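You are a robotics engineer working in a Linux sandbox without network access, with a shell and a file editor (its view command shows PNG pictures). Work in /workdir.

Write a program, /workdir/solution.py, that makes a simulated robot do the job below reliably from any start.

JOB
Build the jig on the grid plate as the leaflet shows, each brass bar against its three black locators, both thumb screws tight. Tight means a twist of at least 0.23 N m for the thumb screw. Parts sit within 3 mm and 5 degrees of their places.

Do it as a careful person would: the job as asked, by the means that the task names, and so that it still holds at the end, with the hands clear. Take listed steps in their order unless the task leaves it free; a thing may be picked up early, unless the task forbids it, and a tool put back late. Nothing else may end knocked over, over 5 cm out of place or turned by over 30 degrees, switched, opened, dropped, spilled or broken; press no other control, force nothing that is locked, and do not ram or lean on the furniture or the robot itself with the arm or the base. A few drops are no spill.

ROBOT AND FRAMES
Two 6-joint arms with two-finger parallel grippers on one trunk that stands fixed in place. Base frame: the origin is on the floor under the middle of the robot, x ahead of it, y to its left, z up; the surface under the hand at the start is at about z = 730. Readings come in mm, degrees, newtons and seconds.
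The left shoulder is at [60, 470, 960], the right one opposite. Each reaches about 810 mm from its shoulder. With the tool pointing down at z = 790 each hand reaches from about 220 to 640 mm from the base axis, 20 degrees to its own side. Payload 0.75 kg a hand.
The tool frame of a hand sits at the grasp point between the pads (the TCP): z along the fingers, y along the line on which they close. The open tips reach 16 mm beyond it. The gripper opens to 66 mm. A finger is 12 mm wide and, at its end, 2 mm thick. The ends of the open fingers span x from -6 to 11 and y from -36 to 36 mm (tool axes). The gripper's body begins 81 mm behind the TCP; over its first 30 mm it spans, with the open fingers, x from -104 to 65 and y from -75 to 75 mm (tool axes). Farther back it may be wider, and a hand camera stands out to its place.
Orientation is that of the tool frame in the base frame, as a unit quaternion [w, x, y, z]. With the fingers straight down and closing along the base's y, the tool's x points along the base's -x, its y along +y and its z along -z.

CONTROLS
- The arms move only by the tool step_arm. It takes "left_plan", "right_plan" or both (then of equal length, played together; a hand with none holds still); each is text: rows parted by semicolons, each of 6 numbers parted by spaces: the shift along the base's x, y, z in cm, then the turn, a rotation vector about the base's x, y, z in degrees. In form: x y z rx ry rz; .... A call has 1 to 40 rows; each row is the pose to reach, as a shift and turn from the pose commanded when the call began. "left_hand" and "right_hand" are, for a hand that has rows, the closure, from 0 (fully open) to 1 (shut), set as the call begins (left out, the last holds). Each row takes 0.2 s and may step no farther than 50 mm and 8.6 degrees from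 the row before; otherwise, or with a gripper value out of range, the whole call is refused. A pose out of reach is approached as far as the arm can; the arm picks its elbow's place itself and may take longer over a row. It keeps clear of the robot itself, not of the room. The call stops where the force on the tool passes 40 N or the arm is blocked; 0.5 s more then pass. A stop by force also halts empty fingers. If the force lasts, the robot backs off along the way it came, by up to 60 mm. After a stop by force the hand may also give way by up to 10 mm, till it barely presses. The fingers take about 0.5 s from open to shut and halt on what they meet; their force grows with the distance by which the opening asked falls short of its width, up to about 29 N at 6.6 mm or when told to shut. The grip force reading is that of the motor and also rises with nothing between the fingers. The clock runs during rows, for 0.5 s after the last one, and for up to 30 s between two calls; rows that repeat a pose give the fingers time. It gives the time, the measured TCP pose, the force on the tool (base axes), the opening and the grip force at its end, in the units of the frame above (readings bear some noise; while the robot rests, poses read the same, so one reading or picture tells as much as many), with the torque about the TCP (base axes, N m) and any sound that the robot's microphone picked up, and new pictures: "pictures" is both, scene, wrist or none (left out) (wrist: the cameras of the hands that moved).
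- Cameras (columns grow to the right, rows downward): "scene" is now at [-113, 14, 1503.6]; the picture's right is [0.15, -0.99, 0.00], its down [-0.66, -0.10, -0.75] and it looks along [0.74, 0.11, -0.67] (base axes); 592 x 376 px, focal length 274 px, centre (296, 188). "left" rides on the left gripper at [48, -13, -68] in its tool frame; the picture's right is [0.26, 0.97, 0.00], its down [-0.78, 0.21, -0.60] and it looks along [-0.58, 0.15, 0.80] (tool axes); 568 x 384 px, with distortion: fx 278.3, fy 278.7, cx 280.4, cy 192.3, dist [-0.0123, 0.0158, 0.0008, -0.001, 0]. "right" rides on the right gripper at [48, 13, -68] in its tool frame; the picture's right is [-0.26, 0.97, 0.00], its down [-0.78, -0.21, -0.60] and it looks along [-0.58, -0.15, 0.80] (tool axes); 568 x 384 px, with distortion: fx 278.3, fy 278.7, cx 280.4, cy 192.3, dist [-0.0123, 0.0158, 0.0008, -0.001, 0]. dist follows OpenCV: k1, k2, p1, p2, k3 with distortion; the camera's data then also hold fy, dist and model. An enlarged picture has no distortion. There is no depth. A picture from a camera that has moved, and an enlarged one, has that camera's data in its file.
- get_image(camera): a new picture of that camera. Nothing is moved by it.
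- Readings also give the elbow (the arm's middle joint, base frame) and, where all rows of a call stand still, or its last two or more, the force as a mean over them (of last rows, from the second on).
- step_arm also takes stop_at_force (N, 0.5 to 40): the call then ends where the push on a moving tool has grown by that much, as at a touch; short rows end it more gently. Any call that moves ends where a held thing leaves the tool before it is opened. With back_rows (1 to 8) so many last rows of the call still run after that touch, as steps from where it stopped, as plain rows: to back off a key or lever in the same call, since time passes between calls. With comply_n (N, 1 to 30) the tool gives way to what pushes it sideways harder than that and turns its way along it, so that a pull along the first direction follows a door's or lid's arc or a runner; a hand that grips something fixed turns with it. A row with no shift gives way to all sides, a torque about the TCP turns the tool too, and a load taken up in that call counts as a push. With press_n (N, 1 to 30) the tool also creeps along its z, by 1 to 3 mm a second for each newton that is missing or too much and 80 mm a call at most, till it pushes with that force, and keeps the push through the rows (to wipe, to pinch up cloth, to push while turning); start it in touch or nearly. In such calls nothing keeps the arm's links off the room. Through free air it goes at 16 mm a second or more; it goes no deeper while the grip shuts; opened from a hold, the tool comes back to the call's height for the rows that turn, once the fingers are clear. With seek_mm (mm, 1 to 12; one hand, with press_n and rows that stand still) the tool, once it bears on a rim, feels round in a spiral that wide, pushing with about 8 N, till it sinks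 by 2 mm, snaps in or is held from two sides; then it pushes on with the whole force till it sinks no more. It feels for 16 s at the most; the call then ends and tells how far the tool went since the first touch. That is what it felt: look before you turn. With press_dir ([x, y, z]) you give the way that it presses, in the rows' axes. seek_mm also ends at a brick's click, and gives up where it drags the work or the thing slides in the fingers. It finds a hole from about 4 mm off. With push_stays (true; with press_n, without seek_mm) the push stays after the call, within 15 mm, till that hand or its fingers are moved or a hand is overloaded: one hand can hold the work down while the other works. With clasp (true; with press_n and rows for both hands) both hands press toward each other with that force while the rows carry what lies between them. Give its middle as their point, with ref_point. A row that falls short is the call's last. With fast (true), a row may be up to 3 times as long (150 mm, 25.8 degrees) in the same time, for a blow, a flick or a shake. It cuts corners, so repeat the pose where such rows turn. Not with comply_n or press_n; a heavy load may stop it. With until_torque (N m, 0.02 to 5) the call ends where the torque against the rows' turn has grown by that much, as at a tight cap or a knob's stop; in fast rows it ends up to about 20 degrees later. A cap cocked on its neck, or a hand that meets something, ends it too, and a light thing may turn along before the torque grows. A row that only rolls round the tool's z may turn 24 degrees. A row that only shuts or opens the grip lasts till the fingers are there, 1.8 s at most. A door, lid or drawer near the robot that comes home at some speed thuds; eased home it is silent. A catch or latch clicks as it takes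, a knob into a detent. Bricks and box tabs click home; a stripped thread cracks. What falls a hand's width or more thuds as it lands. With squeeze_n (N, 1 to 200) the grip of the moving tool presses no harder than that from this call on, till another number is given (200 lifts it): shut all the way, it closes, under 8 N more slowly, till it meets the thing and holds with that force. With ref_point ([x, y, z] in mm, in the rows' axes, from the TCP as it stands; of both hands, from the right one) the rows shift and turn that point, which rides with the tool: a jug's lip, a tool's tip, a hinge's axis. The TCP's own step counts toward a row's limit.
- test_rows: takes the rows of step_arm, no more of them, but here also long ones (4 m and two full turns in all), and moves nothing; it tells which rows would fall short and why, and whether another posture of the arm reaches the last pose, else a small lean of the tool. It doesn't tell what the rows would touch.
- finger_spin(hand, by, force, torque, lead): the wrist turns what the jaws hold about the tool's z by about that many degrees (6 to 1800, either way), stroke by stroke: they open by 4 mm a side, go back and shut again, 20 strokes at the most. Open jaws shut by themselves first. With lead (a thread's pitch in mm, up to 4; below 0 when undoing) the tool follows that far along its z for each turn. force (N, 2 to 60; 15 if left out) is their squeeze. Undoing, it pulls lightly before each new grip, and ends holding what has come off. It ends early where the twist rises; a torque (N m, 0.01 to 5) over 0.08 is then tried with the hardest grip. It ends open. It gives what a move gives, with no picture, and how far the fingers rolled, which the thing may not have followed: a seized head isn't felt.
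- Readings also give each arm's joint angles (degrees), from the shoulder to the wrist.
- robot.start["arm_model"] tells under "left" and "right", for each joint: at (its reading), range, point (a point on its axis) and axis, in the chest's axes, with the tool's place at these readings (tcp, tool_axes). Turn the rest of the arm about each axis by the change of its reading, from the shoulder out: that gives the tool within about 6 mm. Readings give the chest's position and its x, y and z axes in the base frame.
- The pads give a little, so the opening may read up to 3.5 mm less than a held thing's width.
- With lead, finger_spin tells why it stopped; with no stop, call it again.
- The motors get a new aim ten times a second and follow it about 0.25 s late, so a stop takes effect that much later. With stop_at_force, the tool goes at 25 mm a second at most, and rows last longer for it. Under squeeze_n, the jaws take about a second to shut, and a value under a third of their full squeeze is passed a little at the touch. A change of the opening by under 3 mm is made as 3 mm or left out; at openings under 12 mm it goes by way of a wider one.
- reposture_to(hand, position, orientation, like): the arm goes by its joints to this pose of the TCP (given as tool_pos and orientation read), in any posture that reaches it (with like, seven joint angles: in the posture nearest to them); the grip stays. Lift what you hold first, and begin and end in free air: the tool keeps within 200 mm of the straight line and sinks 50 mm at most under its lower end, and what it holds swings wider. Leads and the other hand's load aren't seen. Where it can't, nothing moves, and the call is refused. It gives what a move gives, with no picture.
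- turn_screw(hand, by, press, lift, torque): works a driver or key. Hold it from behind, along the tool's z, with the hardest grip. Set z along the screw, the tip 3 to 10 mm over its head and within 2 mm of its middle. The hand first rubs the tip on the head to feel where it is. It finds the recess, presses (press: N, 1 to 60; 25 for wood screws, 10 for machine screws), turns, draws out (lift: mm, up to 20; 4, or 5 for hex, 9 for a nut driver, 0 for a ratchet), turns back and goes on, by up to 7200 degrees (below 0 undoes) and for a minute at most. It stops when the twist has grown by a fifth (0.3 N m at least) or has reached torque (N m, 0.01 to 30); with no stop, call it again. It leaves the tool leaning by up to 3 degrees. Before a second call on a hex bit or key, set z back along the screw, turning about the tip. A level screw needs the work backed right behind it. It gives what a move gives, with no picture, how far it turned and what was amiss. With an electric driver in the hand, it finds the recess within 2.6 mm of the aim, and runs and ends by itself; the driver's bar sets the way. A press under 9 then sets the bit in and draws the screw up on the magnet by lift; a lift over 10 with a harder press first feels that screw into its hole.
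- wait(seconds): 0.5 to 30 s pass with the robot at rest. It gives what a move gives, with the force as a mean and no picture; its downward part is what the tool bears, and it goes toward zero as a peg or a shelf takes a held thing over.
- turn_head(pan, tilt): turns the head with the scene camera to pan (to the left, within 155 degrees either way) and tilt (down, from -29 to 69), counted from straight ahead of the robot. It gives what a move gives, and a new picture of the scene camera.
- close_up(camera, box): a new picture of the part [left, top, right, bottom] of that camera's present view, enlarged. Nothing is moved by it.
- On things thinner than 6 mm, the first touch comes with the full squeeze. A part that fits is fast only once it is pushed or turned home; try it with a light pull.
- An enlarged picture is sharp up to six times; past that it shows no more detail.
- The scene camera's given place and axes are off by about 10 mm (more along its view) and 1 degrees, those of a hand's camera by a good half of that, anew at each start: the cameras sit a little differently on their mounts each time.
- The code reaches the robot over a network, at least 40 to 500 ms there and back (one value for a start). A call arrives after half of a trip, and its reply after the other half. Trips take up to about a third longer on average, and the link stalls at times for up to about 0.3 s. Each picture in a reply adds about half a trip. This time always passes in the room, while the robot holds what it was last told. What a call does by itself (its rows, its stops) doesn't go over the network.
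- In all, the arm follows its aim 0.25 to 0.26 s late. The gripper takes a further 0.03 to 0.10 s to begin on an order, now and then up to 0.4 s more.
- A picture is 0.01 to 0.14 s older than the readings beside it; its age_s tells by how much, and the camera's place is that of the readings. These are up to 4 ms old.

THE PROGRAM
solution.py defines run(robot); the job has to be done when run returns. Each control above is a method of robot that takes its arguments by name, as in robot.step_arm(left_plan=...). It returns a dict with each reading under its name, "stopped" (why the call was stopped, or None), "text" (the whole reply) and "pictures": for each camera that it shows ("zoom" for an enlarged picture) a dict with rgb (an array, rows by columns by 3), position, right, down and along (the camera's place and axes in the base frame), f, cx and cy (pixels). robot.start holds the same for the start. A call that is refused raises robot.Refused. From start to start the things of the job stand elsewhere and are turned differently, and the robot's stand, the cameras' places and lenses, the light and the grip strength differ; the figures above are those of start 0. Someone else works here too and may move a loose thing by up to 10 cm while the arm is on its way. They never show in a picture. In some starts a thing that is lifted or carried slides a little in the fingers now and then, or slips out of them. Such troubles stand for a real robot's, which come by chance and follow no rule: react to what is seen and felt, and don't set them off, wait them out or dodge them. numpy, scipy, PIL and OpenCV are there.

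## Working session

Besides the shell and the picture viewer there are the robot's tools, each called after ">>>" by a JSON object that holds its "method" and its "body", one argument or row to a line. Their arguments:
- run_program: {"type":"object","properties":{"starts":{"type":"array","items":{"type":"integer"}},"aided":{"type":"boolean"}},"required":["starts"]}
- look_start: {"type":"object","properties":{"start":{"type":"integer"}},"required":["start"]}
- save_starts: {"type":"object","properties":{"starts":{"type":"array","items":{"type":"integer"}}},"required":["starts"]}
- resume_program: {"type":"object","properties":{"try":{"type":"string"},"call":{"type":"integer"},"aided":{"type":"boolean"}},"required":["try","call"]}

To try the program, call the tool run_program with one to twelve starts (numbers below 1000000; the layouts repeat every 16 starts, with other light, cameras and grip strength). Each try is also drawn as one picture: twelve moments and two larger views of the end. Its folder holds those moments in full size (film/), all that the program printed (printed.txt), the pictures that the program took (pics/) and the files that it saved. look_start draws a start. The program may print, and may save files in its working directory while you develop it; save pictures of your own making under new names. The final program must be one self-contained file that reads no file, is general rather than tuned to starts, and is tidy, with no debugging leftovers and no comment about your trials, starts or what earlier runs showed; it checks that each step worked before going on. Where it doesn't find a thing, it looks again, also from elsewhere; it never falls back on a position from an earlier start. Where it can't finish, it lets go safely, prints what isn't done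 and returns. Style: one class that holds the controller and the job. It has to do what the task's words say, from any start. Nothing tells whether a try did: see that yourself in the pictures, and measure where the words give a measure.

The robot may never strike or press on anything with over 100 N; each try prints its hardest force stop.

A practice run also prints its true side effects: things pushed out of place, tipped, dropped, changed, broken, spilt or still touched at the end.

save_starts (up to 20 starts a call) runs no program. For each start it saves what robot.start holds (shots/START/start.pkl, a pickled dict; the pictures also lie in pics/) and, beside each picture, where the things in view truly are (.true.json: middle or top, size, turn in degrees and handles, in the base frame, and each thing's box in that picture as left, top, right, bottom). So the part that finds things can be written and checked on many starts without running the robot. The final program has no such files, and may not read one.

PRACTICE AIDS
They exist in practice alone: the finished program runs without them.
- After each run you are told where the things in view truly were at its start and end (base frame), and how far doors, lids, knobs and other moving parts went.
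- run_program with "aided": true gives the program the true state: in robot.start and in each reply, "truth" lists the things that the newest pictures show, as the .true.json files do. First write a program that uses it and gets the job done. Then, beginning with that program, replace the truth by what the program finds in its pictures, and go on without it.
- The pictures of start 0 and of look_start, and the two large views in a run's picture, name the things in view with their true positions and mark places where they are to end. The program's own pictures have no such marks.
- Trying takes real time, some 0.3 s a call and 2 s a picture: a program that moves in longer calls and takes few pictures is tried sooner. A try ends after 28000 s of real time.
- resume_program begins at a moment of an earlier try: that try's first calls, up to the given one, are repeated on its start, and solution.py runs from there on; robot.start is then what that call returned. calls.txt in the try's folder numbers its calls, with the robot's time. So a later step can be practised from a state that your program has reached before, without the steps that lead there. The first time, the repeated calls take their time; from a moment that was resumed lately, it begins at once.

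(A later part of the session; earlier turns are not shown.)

```bash
cd /workdir; cat src/c_*.py src/d_*.py
```

```text
# ---------------------------------------------------------------- pictures

def camera_pose(picture):
    left, _, right = np.linalg.svd(np.transpose([picture[axis] for axis in ("right", "down", "along")]))
    return frame(left @ right, picture["position"])


def make_view(picture, pose, white=np.ones(3)):
    """A picture without lens distortion, scaled so that the plate's grey is 1, and its camera."""
    rgb, f, centre = picture["rgb"], picture["f"], np.array([picture["cx"], picture["cy"]])
    if picture.get("dist") is not None and np.any(picture["dist"]):
        ideal, real = (np.array([[f, 0, centre[0]], [0, fy, centre[1]], [0, 0, 1]]) for fy in (f, picture["fy"]))
        rgb = cv2.undistort(rgb, real, np.asarray(picture["dist"], float), None, ideal)
    return Record(rgb=(rgb / white).astype(np.float32), f=f, centre=centre, pose=pose, blockers=[])


def seen_from(view, pose):
    return Record(**{**vars(view), "pose": pose})


def project(view, points):
    local = (points - view.pose[:3, 3]) @ view.pose[:3, :3]
    return local[..., :2] / np.maximum(local[..., 2:], 5) * view.f + view.centre


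def rays(view, pixels):
    flat = (np.asarray(pixels) - view.centre) / view.f
    return unit(np.concatenate([flat, np.ones_like(flat[..., :1])], -1)) @ view.pose[:3, :3].T


def on_level(view, pixels, z):
    ray = rays(view, pixels)
    return view.pose[:3, 3] + ray * ((z - view.pose[2, 3]) / ray[..., 2])[..., None]


def in_picture(view, pixels, margin):
    return ((pixels > margin) & (pixels < np.array(view.rgb.shape[1::-1]) - 1 - margin)).all(-1)


def sample(image, pixels):
    grid = pixels.reshape(len(pixels), -1, 2).astype(np.float32)
    values = cv2.remap(image, grid, None, cv2.INTER_LINEAR, borderMode=cv2.BORDER_REPLICATE)
    return values.reshape(pixels.shape[:-1] + image.shape[2:])


def hole_blobs(view):
    """Middles of the dark round spots on a bright ground."""
    grey = cv2.GaussianBlur(view.rgb.mean(2), (0, 0), 0.6)
    ground = cv2.morphologyEx(grey, cv2.MORPH_CLOSE, np.ones((35, 35), np.uint8))
    ratio = grey / (ground + 1e-3)
    _, labels, stats, _ = cv2.connectedComponentsWithStats((ratio < 0.58).astype(np.uint8))
    bright, found = 0.35 * np.percentile(ground, 98), []
    for label, (x, y, w, h, area) in enumerate(stats):
        if not 6 <= area <= 900 or not in_picture(view, np.array([[x, y], [x + w, y + h]]), 2).all():
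            continue
        window = np.s_[y - 2:y + h + 2, x - 2:x + w + 2]
        spot = cv2.dilate((labels[window] == label).astype(np.uint8), np.ones((3, 3)))
        m = cv2.moments((ramp(ratio[window], 0.85, 0.55) * spot).astype(np.float32))
        spread = np.sqrt(max(m["mu20"] * m["mu02"] - m["mu11"] ** 2, 1e-9)) / m["m00"]
        if ground[window].mean() > bright and m["m00"] > 0.85 * 4 * np.pi * spread:
            found.append((x - 2 + m["m10"] / m["m00"], y - 2 + m["m01"] / m["m00"]))
    return np.reshape(found, (-1, 2))


def match_holes(view, blobs, holes, pose, gates):
    """Moves the camera till the holes lie on the blobs: its pose and the pairs of indices."""
    tree, trial = cKDTree(blobs), seen_from(view, pose)
    lens = np.array([[view.f, 0, view.centre[0]], [0, view.f, view.centre[1]], [0, 0, 1]])
    for gate in gates:
        gap, nearest = tree.query(project(trial, holes))
        used = np.flatnonzero(gap < gate)
        if len(used) < 6:
            return pose, used[:0], used[:0]
        back = inverse(trial.pose)
        turn, shift = cv2.solvePnPRefineLM(holes[used], blobs[nearest[used]], lens, None,
                                           cv2.Rodrigues(back[:3, :3])[0], back[:3, 3:].copy())
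        trial.pose = inverse(frame(cv2.Rodrigues(turn)[0], shift.ravel()))
    return trial.pose, used, nearest[used]


def locate_grid(view, height):
    """The camera's pose over the plate, given its rough pose over a level plate at that height."""
    blobs = hole_blobs(view)
    if len(blobs) < 20:
        return None
    spots = on_level(view, blobs, height)
    tree, best = cKDTree(spots), (0, None)
    for middle in spots:
        ways = spots[abs(length(spots - middle) - 60) < 5] - middle
        for way in ways:
            plate = frame(spin(2, heading(way)), middle)
            stripe = sample(view.rgb, project(view, carry(plate, np.transpose(mesh([-78], range(-90, 91, 20), [0])))))
            score = np.sum(tree.query(carry(plate, PLATE_HOLES))[0] < 6) + 5 * likeness(stripe, "red").mean()
            best = max(best, (score, plate), key=itemgetter(0))
    if best[0] < 30:
        return None
    pose = match_holes(view, blobs, PLATE_HOLES, inverse(best[1]) @ view.pose, (8, 5, 3, 2))[0]
    pose, used, _ = match_holes(view, blobs, BORES, pose, (6, 4, 2, 1.5))
    return pose if len(used) >= 28 else None


def centre_on_plate(view):
    """Moves the view along with the plate, which may slide a little in its brackets."""
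    spots = on_level(view, hole_blobs(view), BORES[0, 2])
    gap, nearest = cKDTree(PLATE_HOLES).query(spots)
    if np.sum(gap < 4) >= 8:
        view.pose = shifted(view.pose, np.median((PLATE_HOLES[nearest] - spots)[gap < 4], 0) * [1, 1, 0])


def search_holes(view, blobs):
    """The camera pose, some degrees from the view's, that best explains which holes and rings are seen."""
    eye, tree, trials = view.pose[:3, 3], cKDTree(blobs), []
    bright = 0.4 * np.percentile(view.rgb, 95)
    marks = (np.vstack(list(RINGED_HOLES.values()))[:, None] + rings([(0, 7.5)], 8)).reshape(-1, 3)

    def rated(pose):
        trial = seen_from(view, match_holes(view, blobs, PLATE_HOLES, pose, (7, 5, 4, 3, 2))[0])
        pixels = project(trial, HOLES)
        met = tree.query(pixels)[0] < 2
        blank = in_picture(view, pixels, 6) & (sample(view.rgb, pixels).mean(1) > bright)
        _, saturation, value = hue_saturation_value(sample(view.rgb, project(trial, marks)))
        ringed = (saturation > 0.3) & (value > bright) & in_picture(view, project(trial, marks), 0)
        return met.sum() - np.sum(blank & ~met) + ringed.sum() / 4 - length(trial.pose[:3, 3] - eye) / 10, trial.pose

    toward, seen = unit(PLATE_HOLES - eye), rays(view, blobs)
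    for ray in seen[np.argsort(length(blobs - np.median(blobs, 0)))[:6]]:
        for hole in toward[toward @ ray > np.cos(14 * DEG)]:
            for roll in np.arange(-12, 13, 3) * DEG:
                turn = Rotation.from_rotvec(hole * roll) * Rotation.from_rotvec(np.cross(ray, hole))
                pose = nudged(view.pose, np.r_[0, 0, 0, turn.as_rotvec()])
                gaps = tree.query(project(seen_from(view, pose), PLATE_HOLES))[0]
                trials.append((np.exp(-gaps ** 2 / 30).sum(), pose))
    poses = [pose for _, pose in sorted(trials, key=itemgetter(0))[-50:]] + [view.pose]
    pose = max(map(rated, poses), key=itemgetter(0))[1]
    return max((rated(shifted(pose, step)) for step in PLATE_HOLES[abs(PLATE_HOLES[:, 1]) < 70]), key=itemgetter(0))[1]


def outline(view, pieces, pose):
    """Points on the visible outline of each piece, with their outward normals in the picture."""
    eye, found = view.pose[:3, 3], []
    for index, piece in enumerate(pieces):
        corners = carry(pose, piece.points)
        pixels = project(view, corners)
        hull = cv2.convexHull(pixels.astype(np.float32), returnPoints=False)[:, 0]
        sides = pixels[np.roll(hull, -1)] - pixels[hull]
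        way = np.r_[0, np.cumsum(length(sides))]
        marks = np.arange(0.5, way[-1], max(2.0, way[-1] / 90))
        side = np.searchsorted(way, marks) - 1
        share = ((marks - way[side]) / (way[side + 1] - way[side]))[:, None]
        points = corners[hull[side]] * (1 - share) + corners[np.roll(hull, -1)[side]] * share
        normals = unit(sides[side]) @ [[0, -1], [1, 0]]
        shown = in_picture(view, project(view, points), 5)
        shown &= ~hidden(eye, points, [([other for other in pieces if other is not piece and other.hides], pose)])
        found.append((points[shown], normals[shown], np.full(shown.sum(), index)))
    points, normals, owner = (np.concatenate(column) for column in zip(*found))
    shown = ~hidden(eye, points, view.blockers, 0.4)
    return points[shown], normals[shown], owner[shown]


def find_edges(view, pixels, normals, colours, reach):
    """Along each normal, the offset of the likeliest edge of a thing of that colour, and its weight."""
    steps = np.arange(-reach - 4, reach + 4.1, 0.5)
    lines = pixels[:, None] + steps[:, None] * normals[:, None]
    across = normals[:, None] @ [[0, 1], [-1, 0]]
    profile = sum(sample(view.rgb, lines + k * across) for k in (-1, 0, 1)) / 3
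    slope = length(gaussian_filter1d(profile, 1.6, axis=1, order=1))
    contrast = slope / np.sqrt(profile.mean(2) + 0.1)
    member = np.zeros_like(slope)
    for colour in set(colours):
        member[colours == colour] = likeness(profile[colours == colour], colour)
    inside, outside = np.roll(member, 4, 1), np.roll(member, -4, 1)
    weight = ramp(contrast, 0.004, 0.012) * contrast / (contrast + 0.015) * (0.1 + 0.9 * inside) * (1 - 0.5 * outside)
    before, after = np.roll(slope, 1, 1), np.roll(slope, -1, 1)
    weight *= (slope >= before) & (slope > after) & (abs(steps) <= reach)
    rows, best = np.arange(len(pixels)), np.argmax(weight / (1 + (2 * steps / reach) ** 2), 1)
    fine = 0.25 * (after - before)[rows, best] / np.maximum((2 * slope - before - after)[rows, best], 1e-9)
    return steps[best] + np.clip(fine, -0.25, 0.25), weight[rows, best]


def fit_shape(pieces, pose, views, prior, reaches=(8, 5, 3, 2)):
    """Moves the pieces till their outlines lie on the edges in the views.

    Each view brings its blockers; prior(pose) gives further residuals in units of their spread.
    Returns the pose and how well its outline is borne out, from 0 to 1.
    """
    colours, support = np.array([piece.colour for piece in pieces]), 0.0
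    for reach in reaches:
        rows, offsets, weights = [], [], []
        for view in views:
            points, normals, owner = outline(view, pieces, pose)
            if len(points) > 5:
                pixels = project(view, points)
                offset, weight = find_edges(view, pixels, normals, colours[owner], reach)
                pull = np.transpose([((project(view, points + 0.1 * axis) - pixels) * normals).sum(1) * 10
                                     for axis in (X, Y, Z)])
                rows.append(np.c_[pull, np.cross(points - pose[:3, 3], pull)])
                offsets.append(offset)
                weights.append(weight)
        if not rows:
            return pose, 0.0
        rows, offsets, weights = map(np.concatenate, (rows, offsets, weights))
        strain = prior(pose)
        sizes = np.array([0.1] * 3 + [0.003] * 3)
        bend = np.transpose([(prior(nudged(pose, step)) - strain) / step.sum() for step in np.diag(sizes)])
        damping = np.diag([1 / 15] * 3 + [1 / 0.3] * 3) ** 2
        step = np.zeros(6)
        for spread in np.geomspace(reach, reach / 5, 4):
            trust = weights / (1 + ((offsets - rows @ step) / spread) ** 2) ** 2 / max(reach / 2, 1) ** 2
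            step = np.linalg.solve(rows.T @ (trust[:, None] * rows) + bend.T @ bend + damping,
                                   rows.T @ (trust * offsets) - bend.T @ strain)
        pose = nudged(pose, step)
        support = np.mean(np.minimum(2.5 * weights, 1) * np.exp(-(offsets - rows @ step) ** 2))
    return pose, support


def hue_saturation_value(rgb):
    red, green, blue = np.moveaxis(rgb, -1, 0)
    value = np.maximum(np.maximum(red, green), blue)
    hue = np.arctan2(np.sqrt(3) * (green - blue), 2 * red - green - blue) / DEG
    return hue, (value - np.minimum(np.minimum(red, green), blue)) / (value + 0.04), value


# Middle and half width of the hue, and the saturation below which it counts for nothing.
PAINTS = {"blue": (223, 12, 0.45), "green": (131, 28, 0.25), "red": (0, 9, 0.42), "orange": (23, 8, 0.56),
          "brass": (44, 9, 0.5)}


def likeness(rgb, colour):
    """From 0 to 1, how far these pixels have that colour."""
    hue, saturation, value = hue_saturation_value(rgb)
    if colour in ("finger", "hole"):
        return ramp(value, 0.7, 0.5)
    if colour == "black":
        return ramp(value, 0.62, 0.5) * ramp(saturation * (value + 0.04), 0.1, 0.06)
    if colour == "steel":
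        return ramp(saturation, 0.25, 0.16) * ramp(value, 0.25, 0.42)
    middle, width, least = PAINTS[colour]
    return ramp(abs(wrap(hue - middle, 360)), width + 5, width) * ramp(saturation, least, least + 0.12)


# ---------------------------------------------------------------- finding parts

def crop(view, point, reach):
    """The part of the view within reach of a point, at about a pixel to the millimetre."""
    sharp = view.f / max((point - view.pose[:3, 3]) @ view.pose[:3, 2], 40)
    scale = min(1.0, 1.1 / sharp)
    half = int(reach * sharp * scale)
    centre = (view.centre - np.round(project(view, point))) * scale + half
    rgb = view.rgb if scale > 0.7 else cv2.GaussianBlur(view.rgb, (0, 0), 0.4 / scale)
    rgb = cv2.warpAffine(rgb, np.c_[scale * np.eye(2), centre - scale * view.centre], (2 * half, 2 * half))
    return Record(rgb=rgb, f=view.f * scale, centre=centre, pose=view.pose, blockers=view.blockers)


def weigh_colours(view, colours):
    """Gives the view, for each colour, how far each pixel speaks for (1) or against (-1) a part of it."""
    shape, eye = view.rgb.shape[:2], view.pose[:3, 3]
    view.ways = rays(view, np.dstack(np.meshgrid(range(shape[1]), range(shape[0]))))
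    ways = view.ways.reshape(-1, 3)
    depth, which, normals = cast(eye, ways, FIXTURES, ORIGIN)
    spots = eye + ways * np.minimum(depth, 3000)[:, None]
    ground = np.array([piece.colour for piece in FIXTURES] + ["none"])[which]
    level = normals[:, 2] > 0.5
    value, expected = view.rgb.max(2).ravel(), np.zeros(len(ways), np.float32)
    for face in [(ground == name) & (level == top) for name in ("grey", "white") for top in (False, True)]:
        expected[face] = np.percentile(value[face], 60) if face.any() else 0
    to_hole = cKDTree(np.vstack([HOLES, BLOCK_HOLES])).query(spots, distance_upper_bound=12)[0]
    marks = {"black": (ground == "black") | (to_hole < 6), "steel": (ground == "black") | (to_hole < 6),
             "red": distance(spots, [([STRIPE], ORIGIN)], 1.0) < 0,
             **{colour: length(abs(spots) - holes[-1]) < 9.5 for colour, holes in RINGED_HOLES.items()}}
    blind = (value == 0) | (ground == "leaflet") | (ground == "none") | (abs(spots[:, :2]) > [240, 560]).any(1)
    for pieces, pose in view.blockers:
        if pieces is not FIXTURES:
            reach = cast(eye, ways, pieces, pose, 1.0)[0]
            blind |= (reach < depth) & (pieces[0].colour == "finger")
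            depth = np.minimum(depth, reach)
    view.depth, view.evidence = depth.reshape(shape), {}
    smooth, patch = cv2.GaussianBlur(view.rgb, (0, 0), 0.6), np.ones((5, 5), np.uint8)
    painted = np.max([likeness(smooth, colour) for colour in PAINTS], 0)
    for colour in colours:
        evidence = likeness(smooth, colour)
        against = (1 - 0.6 * painted) * np.where(ground == "white", 0.6, 1).reshape(shape)
        if colour == "steel":
            expected = expected.reshape(shape)
            low, high = cv2.erode(expected, patch), cv2.dilate(expected, patch)
            plain = np.where(high == 0, 0, ramp(value.reshape(shape) / (low + 1e-3), 0.7, 0.88))
            shady = (high > 0) & (low < 0.8 * high) | (high > 0) & ~level.reshape(shape)
            against *= np.where(shady, 1 - 0.85 * evidence, 1)
            evidence = evidence * (1 - plain) * ~shady
        evidence = evidence - (1 - evidence) * against
        marked = cv2.dilate(marks.get(colour, blind).reshape(shape).astype(np.uint8), patch[:3, :3]) > 0
        view.evidence[colour] = np.where(blind.reshape(shape) | marked & (evidence > -0.5), 0, evidence).astype(np.float32)
    return view


def attitudes(kind):
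    """Turns in which a part may rest, each with a name and how unlikely it is."""
    if not kind.is_round:
        level = [(spin(2, yaw), "level", 0.0) for yaw in np.arange(0, 180, 7.5) * DEG]
        rolled = [(spin(2, yaw) @ spin(0, roll * DEG), "askew", 0.25) for yaw in np.arange(0, 180, 15) * DEG
                  for roll in (-30, 30, 90, -90)]
        return level + rolled
    slopes = [(77, 0.0), (90, 0.0), (104, 0.04), (62, 0.04), (40, 0.08)] if kind is SCREW else [
        (90, 0.02), (112, 0.03), (70, 0.05), (16, 0.05), (42, 0.1)]
    askew = [(spin(2, yaw) @ spin(1, slope * DEG), "askew", cost) for slope, cost in slopes
             for yaw in np.arange(0, 360, 12 if kind is SCREW else 20 if slope > 20 else 45) * DEG]
    return [(np.eye(3), "level", 0.0), (spin(0, np.pi), "inverted", 0.02)] + askew


def stamp_search(kind, view, pixel, depth, slack):
    """Lays the part's outline in each attitude over the evidence near a pixel; best fits first."""
    eye, found = view.pose[:3, 3], []
    middle = eye + rays(view, pixel) * depth
    half = int(kind.radius * view.f / ((middle - eye) @ view.pose[:3, 2]) * 1.15) + 4
    size = (2 * (half + slack) + 1,) * 2
    move = np.c_[np.eye(2), half + slack - np.asarray(pixel, float)]
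    colours = {piece.colour for piece in kind.pieces}
    patches = {colour: cv2.warpAffine(view.evidence[colour], move, size) for colour in colours}
    for turn, stance, cost in attitudes(kind):
        pose = frame(turn, middle - turn @ kind.middle)
        stamps = {colour: np.zeros((2 * half + 1,) * 2, np.float32) for colour in colours}
        for piece in sorted(kind.pieces, key=lambda piece: -length(carry(pose, [piece.middle])[0] - eye)):
            hull = cv2.convexHull(((project(view, carry(pose, piece.points)) - pixel + half) * 16).astype(np.int32))
            for colour in colours:
                cv2.fillConvexPoly(stamps[colour], hull, float(colour == piece.colour), shift=4)
        stamps[kind.colour] -= 0.25 * (cv2.dilate(stamps[kind.colour], np.ones((7, 7))) - stamps[kind.colour])
        score = sum(cv2.matchTemplate(patches[colour] + (colour != kind.colour) * np.float32(0.4),
                                      stamps[colour], cv2.TM_CCORR) for colour in colours)
        _, best, _, place = cv2.minMaxLoc(score)
        found.append((best * (1 - cost), turn, stance, cost, pixel + np.array(place) - slack))
    return sorted(found, key=lambda entry: -entry[0])


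def lay_down(kind, turn, view, pixel, supports):
    """The pose in which the part, brought down along the pixel's ray, first touches a support."""
    ray = rays(view, pixel)
    heights = np.arange(75, TABLE_TOP, -1.5)
    middles = view.pose[:3, 3] + ray * ((heights - view.pose[2, 3]) / min(ray[2], -0.1))[:, None]
    poses = frame(turn, middles - turn @ kind.middle)
    gaps = distance(carry(poses, kind.skin[::2]), supports, 2.0).min(1)
    free = np.flatnonzero(gaps[:np.argmax(np.r_[gaps < -3.5, True])] > -0.7)
    return poses[free[-1] if len(free) else 0]


def rest_gaps(kind, pose, stance, supports):
    """How far the part is from resting; one that is askew needs its body and both sides of its weight held up."""
    points = carry(pose, kind.skin)
    gaps = distance(points, supports, 12.0)
    if stance != "askew":
        return gaps.min(keepdims=True)
    side = (points - carry(pose, [kind.balance])) @ unit(pose[:3, 2] * [1, 1, 0])
    return np.array([gaps[:len(kind.pieces[0].skin)].min(), (gaps + np.maximum(side, 0)).min(),
                     (gaps + np.maximum(-side, 0)).min()])


def stance_prior(kind, start, stance, supports):
    """What is known of a resting part, as residuals for fit_shape."""
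    def prior(pose):
        lean = (pose[:3, 2] - start[:3, 2]) / (25 * DEG if stance == "askew" else 0.5 * DEG)
        if stance == "seated":
            return np.r_[lean, (pose[:3, 3] - start[:3, 3]) / 1.0]
        return np.r_[lean, rest_gaps(kind, pose, stance, supports) / (1.0 if stance == "askew" else 0.3)]
    return prior


def coverage(kind, pose, view):
    """The evidence under the part and the area that it shows (square mm), how well its shading fits, and where."""
    pixels = project(view, carry(pose, kind.skin))
    low, high = np.maximum(pixels.min(0) - 4, 0).astype(int), np.maximum(pixels.max(0) + 6, 1).astype(int)
    window = np.s_[low[1]:high[1], low[0]:high[0]]
    shape = view.depth[window].shape
    if min(shape) < 3:
        return Record(total=0.0, area=1.0, shading=0.0, window=window, mask=np.zeros(shape, bool))
    depth, which, normals = cast(view.pose[:3, 3], view.ways[window].reshape(-1, 3), kind.pieces, pose)
    which = np.where(depth.reshape(shape) < view.depth[window] + 1.5, which.reshape(shape), -1)
    total = sum((view.evidence[piece.colour][window][which == index] + 0.3 * (piece.colour != kind.colour)).sum()
                for index, piece in enumerate(kind.pieces))
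    rim = (cv2.dilate((which >= 0).astype(np.uint8), np.ones((7, 7))) > 0) & (which < 0)
    total -= 0.5 * np.maximum(view.evidence[kind.colour][window][rim], 0).sum()
    core = cv2.erode((which == 0).astype(np.uint8), np.ones((4, 4))) > 0
    shading = 0.0
    if core.sum() > 20:
        light, upward = np.log(view.rgb[window][core].sum(1) + 0.1), normals[core.ravel(), 2]
        shading = np.cov(light, upward)[0, 1] / np.hypot(light.std(), 0.03) / np.hypot(upward.std(), 0.05)
    pixel_area = ((pose[:3, 3] - view.pose[:3, 3]) @ view.pose[:3, 2] / view.f) ** 2
    telling = max(np.sum((which >= 0) & (view.evidence[kind.colour][window] != 0)), 0.4 * np.sum(which >= 0), 1)
    return Record(total=total * pixel_area, area=telling * pixel_area, shading=shading, window=window, mask=which >= 0)


def locate(kind, view, coarse, pixel, supports, slack=14, guesses=()):
    """The part that best explains the evidence near a pixel of the coarse view, fitted to the sharp one."""
    depth = length(on_level(coarse, pixel, -10) - coarse.pose[:3, 3])
    if guesses:
        depth = length(carry(guesses[0].pose, [kind.middle])[0] - coarse.pose[:3, 3])
    stamps, starts = stamp_search(kind, coarse, pixel, depth, slack), []
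    for score, turn, stance, cost, place in stamps:
        fresh = all(turn[:, 2] @ pose[:3, 2] < 0.978 or stance != other for pose, other, _ in starts)
        if fresh and score >= stamps[0][0] - 0.45 * abs(stamps[0][0]) and (len(starts) < 9 or stance != "askew"):
            starts.append((lay_down(kind, turn, coarse, place, supports), stance, cost))
    if kind.is_round:
        holes = BLOCK_HOLES + [0, 0, 15] if kind is SCREW else HOLES
        misses = length(project(coarse, holes + kind.middle) - stamps[0][4])
        starts += [(frame(origin=hole), "seated", -0.03) for hole in holes[misses < 7]]
    starts += [(guess.pose, guess.stance, guess.cost) for guess in guesses]
    scale, found = max(1.0, 0.6 * view.f / coarse.f), []
    for start, stance, cost in starts:
        pose, support = fit_shape(kind.drawn, start, [view], stance_prior(kind, start, stance, supports),
                                  (5 * scale, 3 * scale, 2 * scale, 2))
        seen, loose = coverage(kind, pose, coarse), length(rest_gaps(kind, pose, stance, supports)) * (stance != "seated")
        score = max(seen.total, 1) * (0.6 + support) * (1 - cost) * (1 + 0.3 * seen.shading) / (1 + (loose / 5) ** 2)
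        found.append(Record(kind=kind, pose=pose, stance=stance, cost=cost, support=support,
                            fill=seen.total / seen.area, area=seen.area, shading=seen.shading, score=score))
    return sorted(found, key=lambda part: -part.score)


def take_out(part, view):
    """Removes a part that has been found from the view's evidence."""
    seen = coverage(part.kind, part.pose, view)
    if seen.mask.any():
        mask = cv2.dilate(seen.mask.astype(np.uint8), np.ones((4, 4))) > 0
        for colour, evidence in view.evidence.items():
            evidence[seen.window][mask] = -0.3 if colour == part.kind.colour else -0.05


def find_parts(view, wanted, known, supports, earlier=()):
    """Looks all over the view for so many parts of each kind, besides the known ones; earlier finds are guesses."""
    weigh_colours(view, {kind.colour for kind in KINDS})
    found = []
    for part in known:
        take_out(part, view)
    for kind, count in wanted:
        size = int(0.8 * kind.width * view.f / length(view.pose[:3, 3])) | 1
        tried, hits = np.ones(view.depth.shape, np.float32), []
        for _ in range(count + 4):
            paint = np.maximum(view.evidence[kind.colour], 0)
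            strength = (cv2.blur(paint, (size, size)) - 0.7 * cv2.blur(paint, (4 * size + 1,) * 2)) * tried
            _, peak, _, pixel = cv2.minMaxLoc(strength)
            if peak < 0.15 or sum(part.fill > 0.55 for part in hits) >= count:
                break
            guesses = [part for part in earlier
                       if part.kind is kind and length(project(view, part.pose[:3, 3]) - pixel) < kind.radius]
            part = locate(kind, view, view, np.array(pixel), supports, int(kind.radius * 0.6) + 4, guesses)[0]
            cv2.circle(tried, pixel, size // 2, 0, -1)
            if part.fill > 0.2 and part.support > 0.35:
                hits.append(part)
                take_out(part, view)
        found += sorted(hits, key=lambda part: -part.score)[:count]
    return found
```

```bash
cd /workdir; cat src/e_*.py src/f_*.py src/m_*.py src/n_*.py
```

```text
# ---------------------------------------------------------------- holds

PINCH = np.array([3, 0, 9.0])


def spins(kind):
    """The turns about its own z that leave a part looking the same."""
    return frame(spin(2, np.arange(0, 360, 10 if kind.is_round else 180) * DEG))


@cache
def grips(name):
    """Poses of the tool in the frame of a part, with the PINCH point in it, and how poorly each holds."""
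    kind = next(kind for kind in KINDS if kind.name == name)
    if kind.is_round:
        tilts = np.r_[np.arange(-170, -60, 10), np.arange(-60, 60, 5), np.arange(60, 181, 10)] * DEG
        tilt, place, back = mesh(tilts, np.arange(kind.high, kind.low - 1, -max(2, kind.high / 8)), [0, 2.5])
        tilt, place, back = (values[(back == 0) | (abs(np.sin(tilt)) > 0.5)] for values in (tilt, place, back))
        poses = pointing(np.outer(place, Z), 0, tilt) @ frame(origin=-PINCH - np.outer(back, Z))
        face = np.outer(np.arange(kind.low + 0.25, kind.high - 1, 0.5), Z)
        enough, cost = 26, 2.0 * (tilt < 0) * (tilt > -70 * DEG) + ((place - kind.middle[2]) / 20) ** 2 + 0.3 * back
    else:
        tilt, place, height = mesh(np.arange(-55, 56, 5) * DEG, np.arange(-24, 25, 4), kind.high - np.arange(0, 7, 2))
        poses = pointing(np.outer(place, X) + np.outer(height, Z), 0, tilt) @ frame(origin=-PINCH)
        face = np.transpose(mesh(np.arange(-35, 36), [0], np.arange(0.5, kind.high)))
        enough, cost = 130, (place / (9 if kind is BAR else 20)) ** 2 + 1.0 * (tilt < 0)
    x, _, z = np.moveaxis(carry(inverse(poses), face), -1, 0)
    on_pad = (z < 16) & (z > -4) & (abs(x - 3) < 5 + 0.2 * (16 - z))
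    share = np.minimum(on_pad.sum(1) / enough, 1)
    usable = share > 0.4
    return poses[usable], (cost + 6 * (1 - share) ** 2)[usable]


def lies_at(part, pose, within, angle):
    """Whether the part has that pose, or one that looks the same."""
    turn = pose[:3, :3].T @ part.pose[:3, :3]
    upright = turn[2, 2] > np.cos(angle)
    aligned = part.kind.is_round or abs(turn[0, 0]) > np.cos(angle)
    return upright and aligned and length(part.pose[:3, 3] - pose[:3, 3]) < within


def touching(kind, turn, spot):
    """The pose of a part, so turned, with its middle over the spot and its lowest point level with it."""
    return frame(turn, spot - turn @ kind.middle - ((kind.skin - kind.middle) @ turn[2]).min() * Z)


def resting_poses(kind, spot):
    """Ways to put a part down at a spot, each with the risk that it doesn't stay so."""
    slope = (77 if kind is SCREW else 90) * DEG * kind.is_round
    turns = [(spin(2, yaw) @ spin(1, slope), "askew" if slope else "level", 1.0)
             for yaw in np.arange(0, 360 if kind.is_round else 180, 30) * DEG]
    if kind.is_round and kind is not SCREW:
        turns.append((np.eye(3), "level", 1.5))
    for turn, stance, risk in turns:
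        yield Record(pose=touching(kind, turn, spot), stance=stance, risk=risk)

# ---------------------------------------------------------------- the leaflet

TIGHT = 0.23  # N m


def leaflet_steps():
    """The places of the parts, step by step; within a step, those farthest from the robot come first."""
    def slots(kind, x, y, z=0, yaw=0):
        return [Record(kind=kind, pose=frame(spin(2, yaw), (x, side * y, z)), part=None, done=False, failures=0,
                       stance="seated" if kind.is_round else "level") for side in ((1, -1) if y else (1,))]
    return [slots(PAD, 30, 60) + slots(PAD, -30, 60),
            slots(LOCATOR, 60, 60) + slots(LOCATOR, 30, 30) + slots(LOCATOR, -30, 30),
            slots(RED_PIN, 60, 0) + slots(BALL, -60, 0) + slots(POST, 0, 120),
            slots(BAR, -4, 60, 12), slots(STRAP, 0, 90, 28, np.pi / 2), slots(SCREW, 0, 90, 40)]

class Failed(Exception):
    """A step did not work; the caller may try it again."""


class Blocked(Failed):
    """A move ended early because of the force on the tool."""


class JigBuilder:
    """Drives the arms, finds the parts and builds the jig."""

    PARK = np.array([-25, -28, 118, 0, 90, -25]) * DEG
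    JOINT_STEP = np.array([8, 7, 7, 16, 14, 20]) * DEG
    LEARNING = np.array([0.5, 0.5, 0.5, 0.3, 0.3, 0.3])
    ERROR_SPREAD = np.r_[np.array([1, 1, 1, 3, 3, 5]) * DEG, 20, 20, 20, np.array([0.5, 0.5, 2]) * DEG,
                         5, 5, 5, [0.4 * DEG] * 3]

    def __init__(self, robot):
        self.robot = robot
        self.reply = robot.start
        self.arms = [self.make_arm(name, sign) for name, sign in (("left", -1), ("right", 1))]
        self.scene = None
        self.parts = []
        self.steps = leaflet_steps()

    def make_arm(self, name, sign):
        start = self.robot.start
        shoulder = np.add(start["arm_model"][name]["point"][1], start["chest position"])
        arm = Record(name=name, sign=sign, shoulder=shoulder, mount=frame(origin=shoulder), zero=np.zeros(6),
                     tip=np.eye(4), errors=np.zeros(18), sightings=[], white=None, way=np.zeros(6), held=None)
        self.read(arm)
        arm.aim = arm.q + sag_and_friction(sign, arm.q)[0]
        arm.lens = arm.given_lens = inverse(self.tool(arm)) @ camera_pose(start["pictures"][name])
        return arm

    # ------------------------------------------------------------ moving

    def read(self, arm):
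        """Takes the joint angles from the last reply, refined by the tool pose that it gives."""
        q = np.array(self.reply[arm.name + "_joint angles"])[READ_JOINTS] * DEG
        turn = Rotation.from_quat(np.roll(self.reply[arm.name + "_orientation"], -1)).as_matrix()
        miss = twist_to(frame(turn, self.reply[arm.name + "_tool_pos"] - arm.shoulder), forward(arm.sign, q))
        weights = 1 / np.array([0.12] * 3 + [0.001] * 3)
        rows = np.vstack([jacobian(arm.sign, q) * weights[:, None], np.eye(6) / 0.0007])
        arm.q = q + np.linalg.lstsq(rows, np.r_[miss * weights, np.zeros(6)], rcond=None)[0]
        arm.opening = max(self.reply[arm.name + "_gripper_width"], 0.0)

    @staticmethod
    def tool_at(arm, q):
        return arm.mount @ forward(arm.sign, q + arm.zero) @ arm.tip

    def tool(self, arm):
        return self.tool_at(arm, arm.q)

    @staticmethod
    def joints_for(arm, pose):
        return backward(arm.sign, inverse(arm.mount) @ pose @ inverse(arm.tip)) - arm.zero

    @staticmethod
    def joint_room(arm, q):
        """How far the joints are from their limits and from a straight elbow or wrist."""
        room = np.minimum(np.minimum(q, q + arm.zero) - JOINT_LOW, JOINT_HIGH - q)
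        return room.min(-1)

    def send(self, arm, aims, opening=None, **options):
        """Plays joint aims as rows, cut finer where they are too long; says whether all were in reach."""
        start, rows, pending = forward(arm.sign, arm.aim), [arm.aim], list(aims)
        while pending:
            step = twist_to(forward(arm.sign, pending[0]), forward(arm.sign, rows[-1]))
            if length(step[:3]) > 60 or length(step[3:]) > 20 * DEG:
                pending.insert(0, (rows[-1] + pending[0]) / 2)
            else:
                rows.append(pending.pop(0))
                if length(step[:3]) > 49 or length(step[3:]) > 8.4 * DEG:
                    options["fast"] = True
        rows = rows[1:]
        if len(rows) > 40:
            half = len(rows) // 2
            self.send(arm, rows[:half], opening)
            return self.send(arm, rows[half:], **options)
        twists = [twist_to(forward(arm.sign, row), start) / [10, 10, 10, DEG, DEG, DEG] for row in rows]
        options[arm.name + "_plan"] = ";".join(" ".join("%.4f" % value for value in twist) for twist in twists)
        if opening is not None:
            options[arm.name + "_hand"] = float(np.clip(1 - opening / 66, 0, 1))
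        try:
            self.reply = self.robot.step_arm(**options)
        except self.robot.Refused as refusal:
            raise Failed("a move was refused: %s" % refusal)
        self.read(arm)
        arm.aim = rows[-1]
        stopped = self.reply["stopped"]
        whole = not stopped and "out of reach" not in self.reply["text"]
        if not whole:
            arm.aim, arm.way = arm.q + sag_and_friction(arm.sign, arm.q)[0], np.zeros(6)
        if stopped:
            raise (Blocked if "force on the tool" in stopped else Failed)("the %s arm was %s" % (arm.name, stopped))
        return whole

    def follow(self, arm, path, wait=0, hold=0, learn=True, **options):
        """Runs through joint postures, the aims leading by sag and friction, with still rows before and after."""
        aims, last = [arm.aim] * wait, arm.q
        for q in path:
            arm.way = np.where(abs(q - last) > 0.01 * DEG, np.sign(q - last), arm.way)
            sag, friction = sag_and_friction(arm.sign, q)
            aims.append(q + sag + arm.way * friction)
            last = q
        whole = self.send(arm, aims + aims[-1:] * hold, **options)
        if whole and learn:
            arm.aim = arm.aim + self.LEARNING * (arm.q - last)
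        return whole

    def swing(self, arm, postures, pace=1.0, **options):
        """Goes through the postures, straight in the joints, starting and ending gently."""
        points = np.vstack([arm.q, *postures])
        fine = np.vstack([np.linspace(a, b, 8, endpoint=False) for a, b in zip(points, points[1:])] + [points[-1]])
        poses = forward(arm.sign, fine)
        steps = np.array([twist_to(b, a) for a, b in zip(poses, poses[1:])])
        rows = [length(steps[:, :3]) / 45, length(steps[:, 3:]) / (13 * DEG),
                (abs(np.diff(fine, axis=0)) / self.JOINT_STEP).max(1)]
        cost = np.r_[0, np.cumsum(np.max(rows, 0) + 1e-6)]
        count = int(cost[-1] / pace + 2.7)
        speed = np.minimum(np.minimum(np.arange(count) + 1, count - np.arange(count)) ** 1.5, 5)
        marks = np.cumsum(speed) / speed.sum() * cost[-1]
        return self.follow(arm, np.transpose([np.interp(marks, cost, joint) for joint in fine.T]), **options)

    def line(self, arm, start, goal):
        """Postures along a straight move of the tool."""
        twist = twist_to(goal, start)
        count = 1 + int(max(length(twist[:3]) / 12, length(twist[3:]) / (6 * DEG)))
        return self.joints_for(arm, np.array([nudged(start, twist * (i + 1) / count) for i in range(count)]))

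    def glide(self, arm, *goals, pace=0.4, **options):
        poses = [self.tool(arm), *goals]
        return self.swing(arm, [self.line(arm, a, b) for a, b in zip(poses, poses[1:])], pace, **options)

    # ------------------------------------------------------------ cameras

    def scene_view(self, region):
        """A sharp picture of the region (world points), pieced together from enlargements."""
        scene = self.scene
        pixels = project(scene, region)
        size = np.array(scene.rgb.shape[1::-1])
        zoom = int(np.clip(round(1050 / scene.f), 2, 6))
        low, high = np.maximum(np.floor(pixels.min(0)), 0), np.minimum(np.ceil(pixels.max(0)), size)
        tile = size // zoom
        counts = np.ceil((high - low) / (tile - 2)).astype(int)
        view = Record(f=scene.f * zoom, centre=(scene.centre - low) * zoom, pose=scene.pose,
                      rgb=np.zeros((*((high - low)[::-1] * zoom).astype(int), 3), np.float32))
        for index in np.transpose(mesh(*map(range, counts))):
            corner = np.minimum(np.maximum(low + index * (tile - 2) - 1, 0), size - tile)
            reply = self.robot.close_up(camera="scene", box=[int(v) for v in (*corner, *(corner + tile))])
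            piece = make_view(reply["pictures"]["zoom"], scene.pose, scene.white)
            scale = view.f / piece.f
            cv2.warpAffine(piece.rgb, np.c_[scale * np.eye(2), view.centre - scale * piece.centre],
                           view.rgb.shape[1::-1], view.rgb, cv2.INTER_LINEAR, cv2.BORDER_TRANSPARENT)
        view.blockers = []
        return view

    def hand_view(self, arm):
        """The hand camera's picture from the last reply."""
        tool = self.tool(arm)
        view = make_view(self.reply["pictures"][arm.name], tool @ arm.lens, 200 if arm.white is None else arm.white)
        view.blockers = [(finger_pieces(arm.opening) + finger_pieces(arm.opening, KNUCKLE), tool)]
        return view

    @staticmethod
    def plate_grey(view):
        spots = PLATE_HOLES + [-15, 0, 0]
        shown = in_picture(view, project(view, spots), 3) & (spots[:, 0] > -60)
        shown &= ~hidden(view.pose[:3, 3], spots, view.blockers, 2.0)
        return np.median(sample(cv2.blur(view.rgb, (3, 3)), project(view, spots[shown])), (0,))

    def find_plate(self):
        """Finds the hole grid with the scene camera, which from then on stays as it is."""
        region = np.transpose(mesh([250, 830], [-600, 600], [730]))
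        for pan, tilt in ((0, 48), (0, 42), (15, 50), (-15, 50)):
            picture = self.robot.turn_head(pan=pan, tilt=tilt)["pictures"]["scene"]
            self.scene = make_view(picture, camera_pose(picture))
            self.scene.white = np.full(3, 200.0)
            view = self.scene_view(region)
            pose = locate_grid(view, 730 - TABLE_TOP)
            if pose is not None:
                break
        else:
            raise Failed("the grid plate was not found")
        plate = view.pose @ inverse(pose)
        to_world = inverse(frame(spin(2, heading(plate[:3, 0])), plate[:3, 3]))
        for arm in self.arms:
            arm.mount = arm.first_mount = to_world @ arm.mount
        view.pose = self.scene.pose = pose
        self.deck = ([box((-400, 170), (-700, 700), (0, 835), "robot")], to_world)
        grey = self.plate_grey(view)
        self.scene.white *= grey
        view.rgb /= grey
        return view

    def add_sighting(self, arm, view, search=False):
        """Pairs the holes in a hand camera's picture with the grid's and fits the arm's errors anew."""
        holes = BORES[in_picture(view, project(view, BORES), -80 if search else 0)]
        blobs = hole_blobs(view)
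        blobs = blobs[(rays(view, blobs)[:, 2] < -0.1) & (abs(on_level(view, blobs, 0)[:, :2]) < [170, 260]).all(1)]
        if len(blobs) < 8 or len(holes) < 8:
            return False
        start = search_holes(view, blobs) if search else view.pose
        _, used, paired = match_holes(view, blobs, holes, start, (5, 3, 1.5, 1))
        if len(used) < max(8, 0.55 * len(blobs)):
            return False
        arm.sightings.append((arm.q, holes[used], (blobs[paired] - view.centre) / view.f))
        postures = np.array([sighting[0] for sighting in arm.sightings])
        points, seen = (np.vstack([sighting[k] for sighting in arm.sightings]) for k in (1, 2))
        owner = np.concatenate([np.full(len(s[1]), index) for index, s in enumerate(arm.sightings)])
        spread = np.where(owner == owner[-1], 0.3, 1.0)[:, None] / view.f

        def misfit(errors):
            values = errors * self.ERROR_SPREAD
            arm.zero, arm.mount = values[:6], nudged(arm.first_mount, values[6:12])
            arm.lens = inverse(arm.tip) @ nudged(arm.given_lens, values[12:])
            local = carry(inverse(self.tool_at(arm, postures) @ arm.lens)[owner], points[:, None])[:, 0]
            return np.r_[((local[:, :2] / local[:, 2:] - seen) / spread).ravel(), errors]

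        fit = least_squares(misfit, arm.errors, max_nfev=10)
        agrees = abs(fit.x).max() < 5 and fit.fun[:2 * len(owner)].std() < 1.5
        if agrees:
            arm.errors = fit.x
        else:
            arm.sightings.pop()
        misfit(arm.errors)
        return agrees

    def view_plate(self, arm, raised):
        """Sights the plate from several sides, from afar at first; returns the pictures that were of use."""
        outward, pictures = heading(-arm.mount[:3, 3]), []
        looks = [(30, 0, 22, 190), (60, -35, 20, 150), (40, 40, 30, 150), (130, -65, 5, 150), (230, -10, 5, 190),
                 (150, 65, 25, 170), (0, 15, 45, 110), (20, -20, 40, 80), (50, 0, 30, 70)]
        for y, swing, tilt, away in looks:
            poses = pointing([-15, -arm.sign * y, 0], outward + arm.sign * swing * DEG, (tilt + np.arange(0, 25, 3)) * DEG)
            postures = self.joints_for(arm, poses @ frame(origin=(0, 0, -away - raised)))
            postures = postures[self.joint_room(arm, postures) > 4 * DEG]
            if len(postures) and (len(arm.sightings) >= 3 or away > 140):
                self.travel(arm, postures[0], hold=2, opening=50 if len(pictures) % 2 else 66, pictures="wrist")
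                view = self.hand_view(arm)
                if self.add_sighting(arm, view, search=len(arm.sightings) < 3):
                    pictures.append((self.reply["pictures"][arm.name], arm.opening, self.plate_grey(self.hand_view(arm))))
        return pictures

    def calibrate(self, arm):
        """Learns the arm's errors from views of the plate, and where its camera sees the fingers."""
        for raised in (0, 30, 60):
            arm.sightings, arm.errors = [], np.zeros(18)
            pictures = self.view_plate(arm, raised)
            if len(pictures) >= 5:
                arm.white = 200 * np.median([grey for _, _, grey in pictures], 0)
                return self.find_fingers(arm, pictures)
        raise Failed("the %s hand's camera does not find the plate" % arm.name)

    def find_fingers(self, arm, pictures):
        poses = []
        for picture, opening, _ in pictures:
            view = make_view(picture, arm.lens, arm.white)
            view.blockers = [(finger_pieces(opening, [(z + 4, *rest) for z, *rest in FINGER[1:3]]), ORIGIN)]
            pose, support = fit_shape(finger_pieces(opening, FINGER[:2]), np.eye(4), [view],
                                      lambda pose: twist_to(pose, np.eye(4)) / ([2] * 3 + [0.2 * DEG] * 3), (9, 6, 3, 2, 2))
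            poses.append(twist_to(pose, np.eye(4)))
        arm.tip = nudged(np.eye(4), np.median(poses, 0))
        arm.lens = inverse(arm.tip) @ arm.lens


    # ------------------------------------------------------------ planning

    def obstacles(self, *but):
        """Everything that the hand must keep clear of."""
        return [(FIXTURES, ORIGIN), self.deck] + [(part.kind.pieces, part.pose) for part in self.parts
                                                  if not any(part is other for other in but)]

    def reach_cost(self, arm, tools, hover, stay, slack=0.0):
        """How awkward these tool poses and the ones above them are; infinite where out of reach."""
        low, high = (self.joints_for(arm, shifted(tools, rise * Z)) for rise in (0, hover))
        room = np.minimum(self.joint_room(arm, low), self.joint_room(arm, high))
        cost = (ramp(room, 20 * DEG, 0) * 1.6) ** 2 + stay * ramp(abs(high - arm.q).max(-1), 0, 40 * DEG)
        return np.where((room > (3 - slack) * DEG) & (abs(high - low).max(-1) < 40 * DEG), cost, np.inf)

    def rate_holds(self, arm, kind, pose, holds, obstacles, stay=0.0, slack=0.0):
        """For each hold on a part in this pose: its cost, the best tool pose for it and the opening."""
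        tools = pose @ spins(kind) @ holds[:, None]
        cost, opening = 12 * tools[..., 2, 1] ** 2, np.zeros(tools.shape[:2])
        cost[(tools[..., 2, 2] > 0.04 * slack - 0.4) | (cost > 4 + slack)] = np.inf
        free = np.isfinite(cost)
        cost[free] += self.reach_cost(arm, tools[free], kind.hover, stay, slack)
        free = np.isfinite(cost)
        if free.any():
            gap = distance(carry(tools[free], HAND_BODY), obstacles, 16.0).min(1)
            cost[free] += np.where(gap > 3 - slack, (1 - gap / 16) ** 2 * 4, np.inf)
            free = np.isfinite(cost)
        if free.any():
            plays = np.array([18, 12, 7])
            gaps = [distance(carry(tools[free], finger_points(kind.width + play)), obstacles, 5.0).min(1)
                    for play in (*plays, 0)]
            gaps = np.minimum(gaps[:-1], gaps[-1])
            costs = np.where(gaps > 0.3 - slack, (1 - gaps / 5) ** 2 * 3, np.inf) + np.array([[0], [0.3], [1.5]])
            cost[free] += costs.min(0)
            opening[free] = kind.width + plays[costs.argmin(0)]
        best = np.arange(len(holds)), cost.argmin(1)
        return Record(cost=cost[best], tool=tools[best], opening=opening[best])

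    def free_spots(self, part):
        """Places on the table before the board with room to put the part down, left, middle and right."""
        spots = np.transpose(mesh(np.arange(-230, -139, 15), np.arange(-390, 391, 15), [TABLE_TOP]))
        room = distance(spots + 6 * Z, [(FIXTURES[1:], ORIGIN)] + self.obstacles(part)[1:], 75.0)
        return [spots[np.argmax(room - 0.1 * length(spots[:, :2] - [-160, y]))] for y in (-260, 0, 260)]

    def plan_move(self, part, goal, rests, stay=0.0, slack=0.0):
        """The first hold of the cheapest way to bring the part to the goal, putting it down between if need be.

        The places for that are rated once and kept in the list rests.
        """
        kind, obstacles = part.kind, self.obstacles(part)
        holds, weakness = grips(kind.name)

        def rated(place, stay, slack):
            place.rates = [self.rate_holds(arm, kind, place.pose, holds, obstacles, stay, slack) for arm in self.arms]
            return place

        places = [rated(Record(pose=part.pose), stay, slack), rated(goal, 0, slack)]
        if not any(np.isfinite(rate.cost).any() for rate in places[0].rates):
            return None
        for detour in (False, True):
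            if detour:
                rests[:] = rests or [rated(rest, 0, -0.8) for spot in self.free_spots(part)
                                     for rest in resting_poses(kind, spot)]
                places += [rest for rest in rests if not lies_at(part, rest.pose, 30, 15 * DEG)]
            costs = np.array([[rate.cost for rate in place.rates] for place in places])
            moves = (costs[:, None] + costs + weakness).reshape(len(places), len(places), -1)
            legs = moves.min(2) + [0, 0, *(3 + place.risk for place in places[2:])]
            onward = dijkstra(np.where(np.isfinite(legs), legs + 0.01, 0).T, indices=1)
            first = 1 + np.argmin((legs[0] + onward)[1:])
            total = legs[0, first] + onward[first]
            if total < (np.inf if detour else 9 + stay):
                which, hold = divmod(moves[0, first].argmin(), len(holds))
                rate = places[0].rates[which]
                return Record(arm=self.arms[which], cost=total, tool=rate.tool[hold], opening=rate.opening[hold],
                              goal=places[first])
        return None

    def plan_turn(self, part, stay=0.0):
        """A hold askew to a long part that lies out of reach: shutting the jaws turns it to where it can be taken."""
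        if part.kind.is_round:
            return None
        kind, obstacles, plans = part.kind, self.obstacles(part), []
        holds, weakness = grips(kind.name)
        places = carry(holds, [PINCH])[:, 0, 0].round()
        for angle, place in zip(*mesh(np.outer([-1, 1], [15, 25, 33, 40, 45, 50]).ravel() * DEG, [-24, -12, 0, 12, 24])):
            turned = nudged(part.pose @ frame(origin=place * X), np.r_[0, 0, 0, angle * Z]) @ frame(origin=-place * X)
            central = places == place
            crowded = ramp(distance(carry(turned, kind.skin) + 3 * Z, obstacles).min(), 2, -10)
            for arm in self.arms:
                rate = self.rate_holds(arm, kind, turned, holds[central], obstacles, stay)
                fingers = carry(rate.tool, finger_points(66))
                gap, straddle = (distance(fingers, bodies, 6.0).min(1) for bodies in (obstacles, [(kind.pieces, part.pose)]))
                cost = rate.cost + weakness[central] + 8 * crowded + 3 * ramp(straddle, 6, 0) ** 2
                cost[(gap < 0.3) | (straddle < 1.5)] = np.inf
                plans.append(Record(arm=arm, cost=cost.min(), tool=rate.tool[cost.argmin()], opening=66, goal=None,
                                    turned=turned))
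        plan = min(plans, key=lambda plan: plan.cost)
        return plan if np.isfinite(plan.cost) else None

    def clear_way(self, arm, goal, rises):
        """The lowest way to a posture that keeps the hand and its load clear, and a pace for it."""
        points = np.vstack([HAND_BODY, finger_points(arm.opening)]
                           + ([carry(arm.held.in_hand, arm.held.kind.skin)] if arm.held else []))
        obstacles, ways = self.obstacles(arm.held), []
        for rise, tuck in zip(*mesh(rises, [0, 12])):
            lift = np.array([0, -rise - tuck, 1.5 * tuck, 0, 0, 0]) * DEG
            way = [np.minimum(q + lift, JOINT_HIGH) for q in (arm.q, goal)] * bool(rise) + [goal]
            tools = self.tool_at(arm, np.vstack([np.linspace(a, b, 14) for a, b in zip([arm.q] + way, way)]))
            gaps = distance(carry(tools, points), obstacles).min(1)
            ends = np.minimum(*(gaps[k] + 0.15 * length(tools[:, :3, 3] - tools[k, :3, 3]) for k in (0, -1)))
            ways.append(((gaps - np.minimum(ends - 3, 22)).min(), way))
            if ways[-1][0] >= 0:
                return way, 1.0
        return max(ways, key=itemgetter(0))[1], 0.6

    def travel(self, arm, goal, **options):
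        """Goes to a posture with the other arm out of the way; after a stop, once more, higher and slower."""
        for other in self.arms:
            if other is not arm and abs(other.q - self.PARK).max() > 8 * DEG:
                self.travel(other, self.PARK)
        try:
            self.swing(arm, *self.clear_way(arm, goal, [0, 4, 8, 13, 20]), **options)
        except Blocked as trouble:
            print(trouble)
            self.swing(arm, self.clear_way(arm, goal, [8, 13, 20])[0], 0.4, **options)
```

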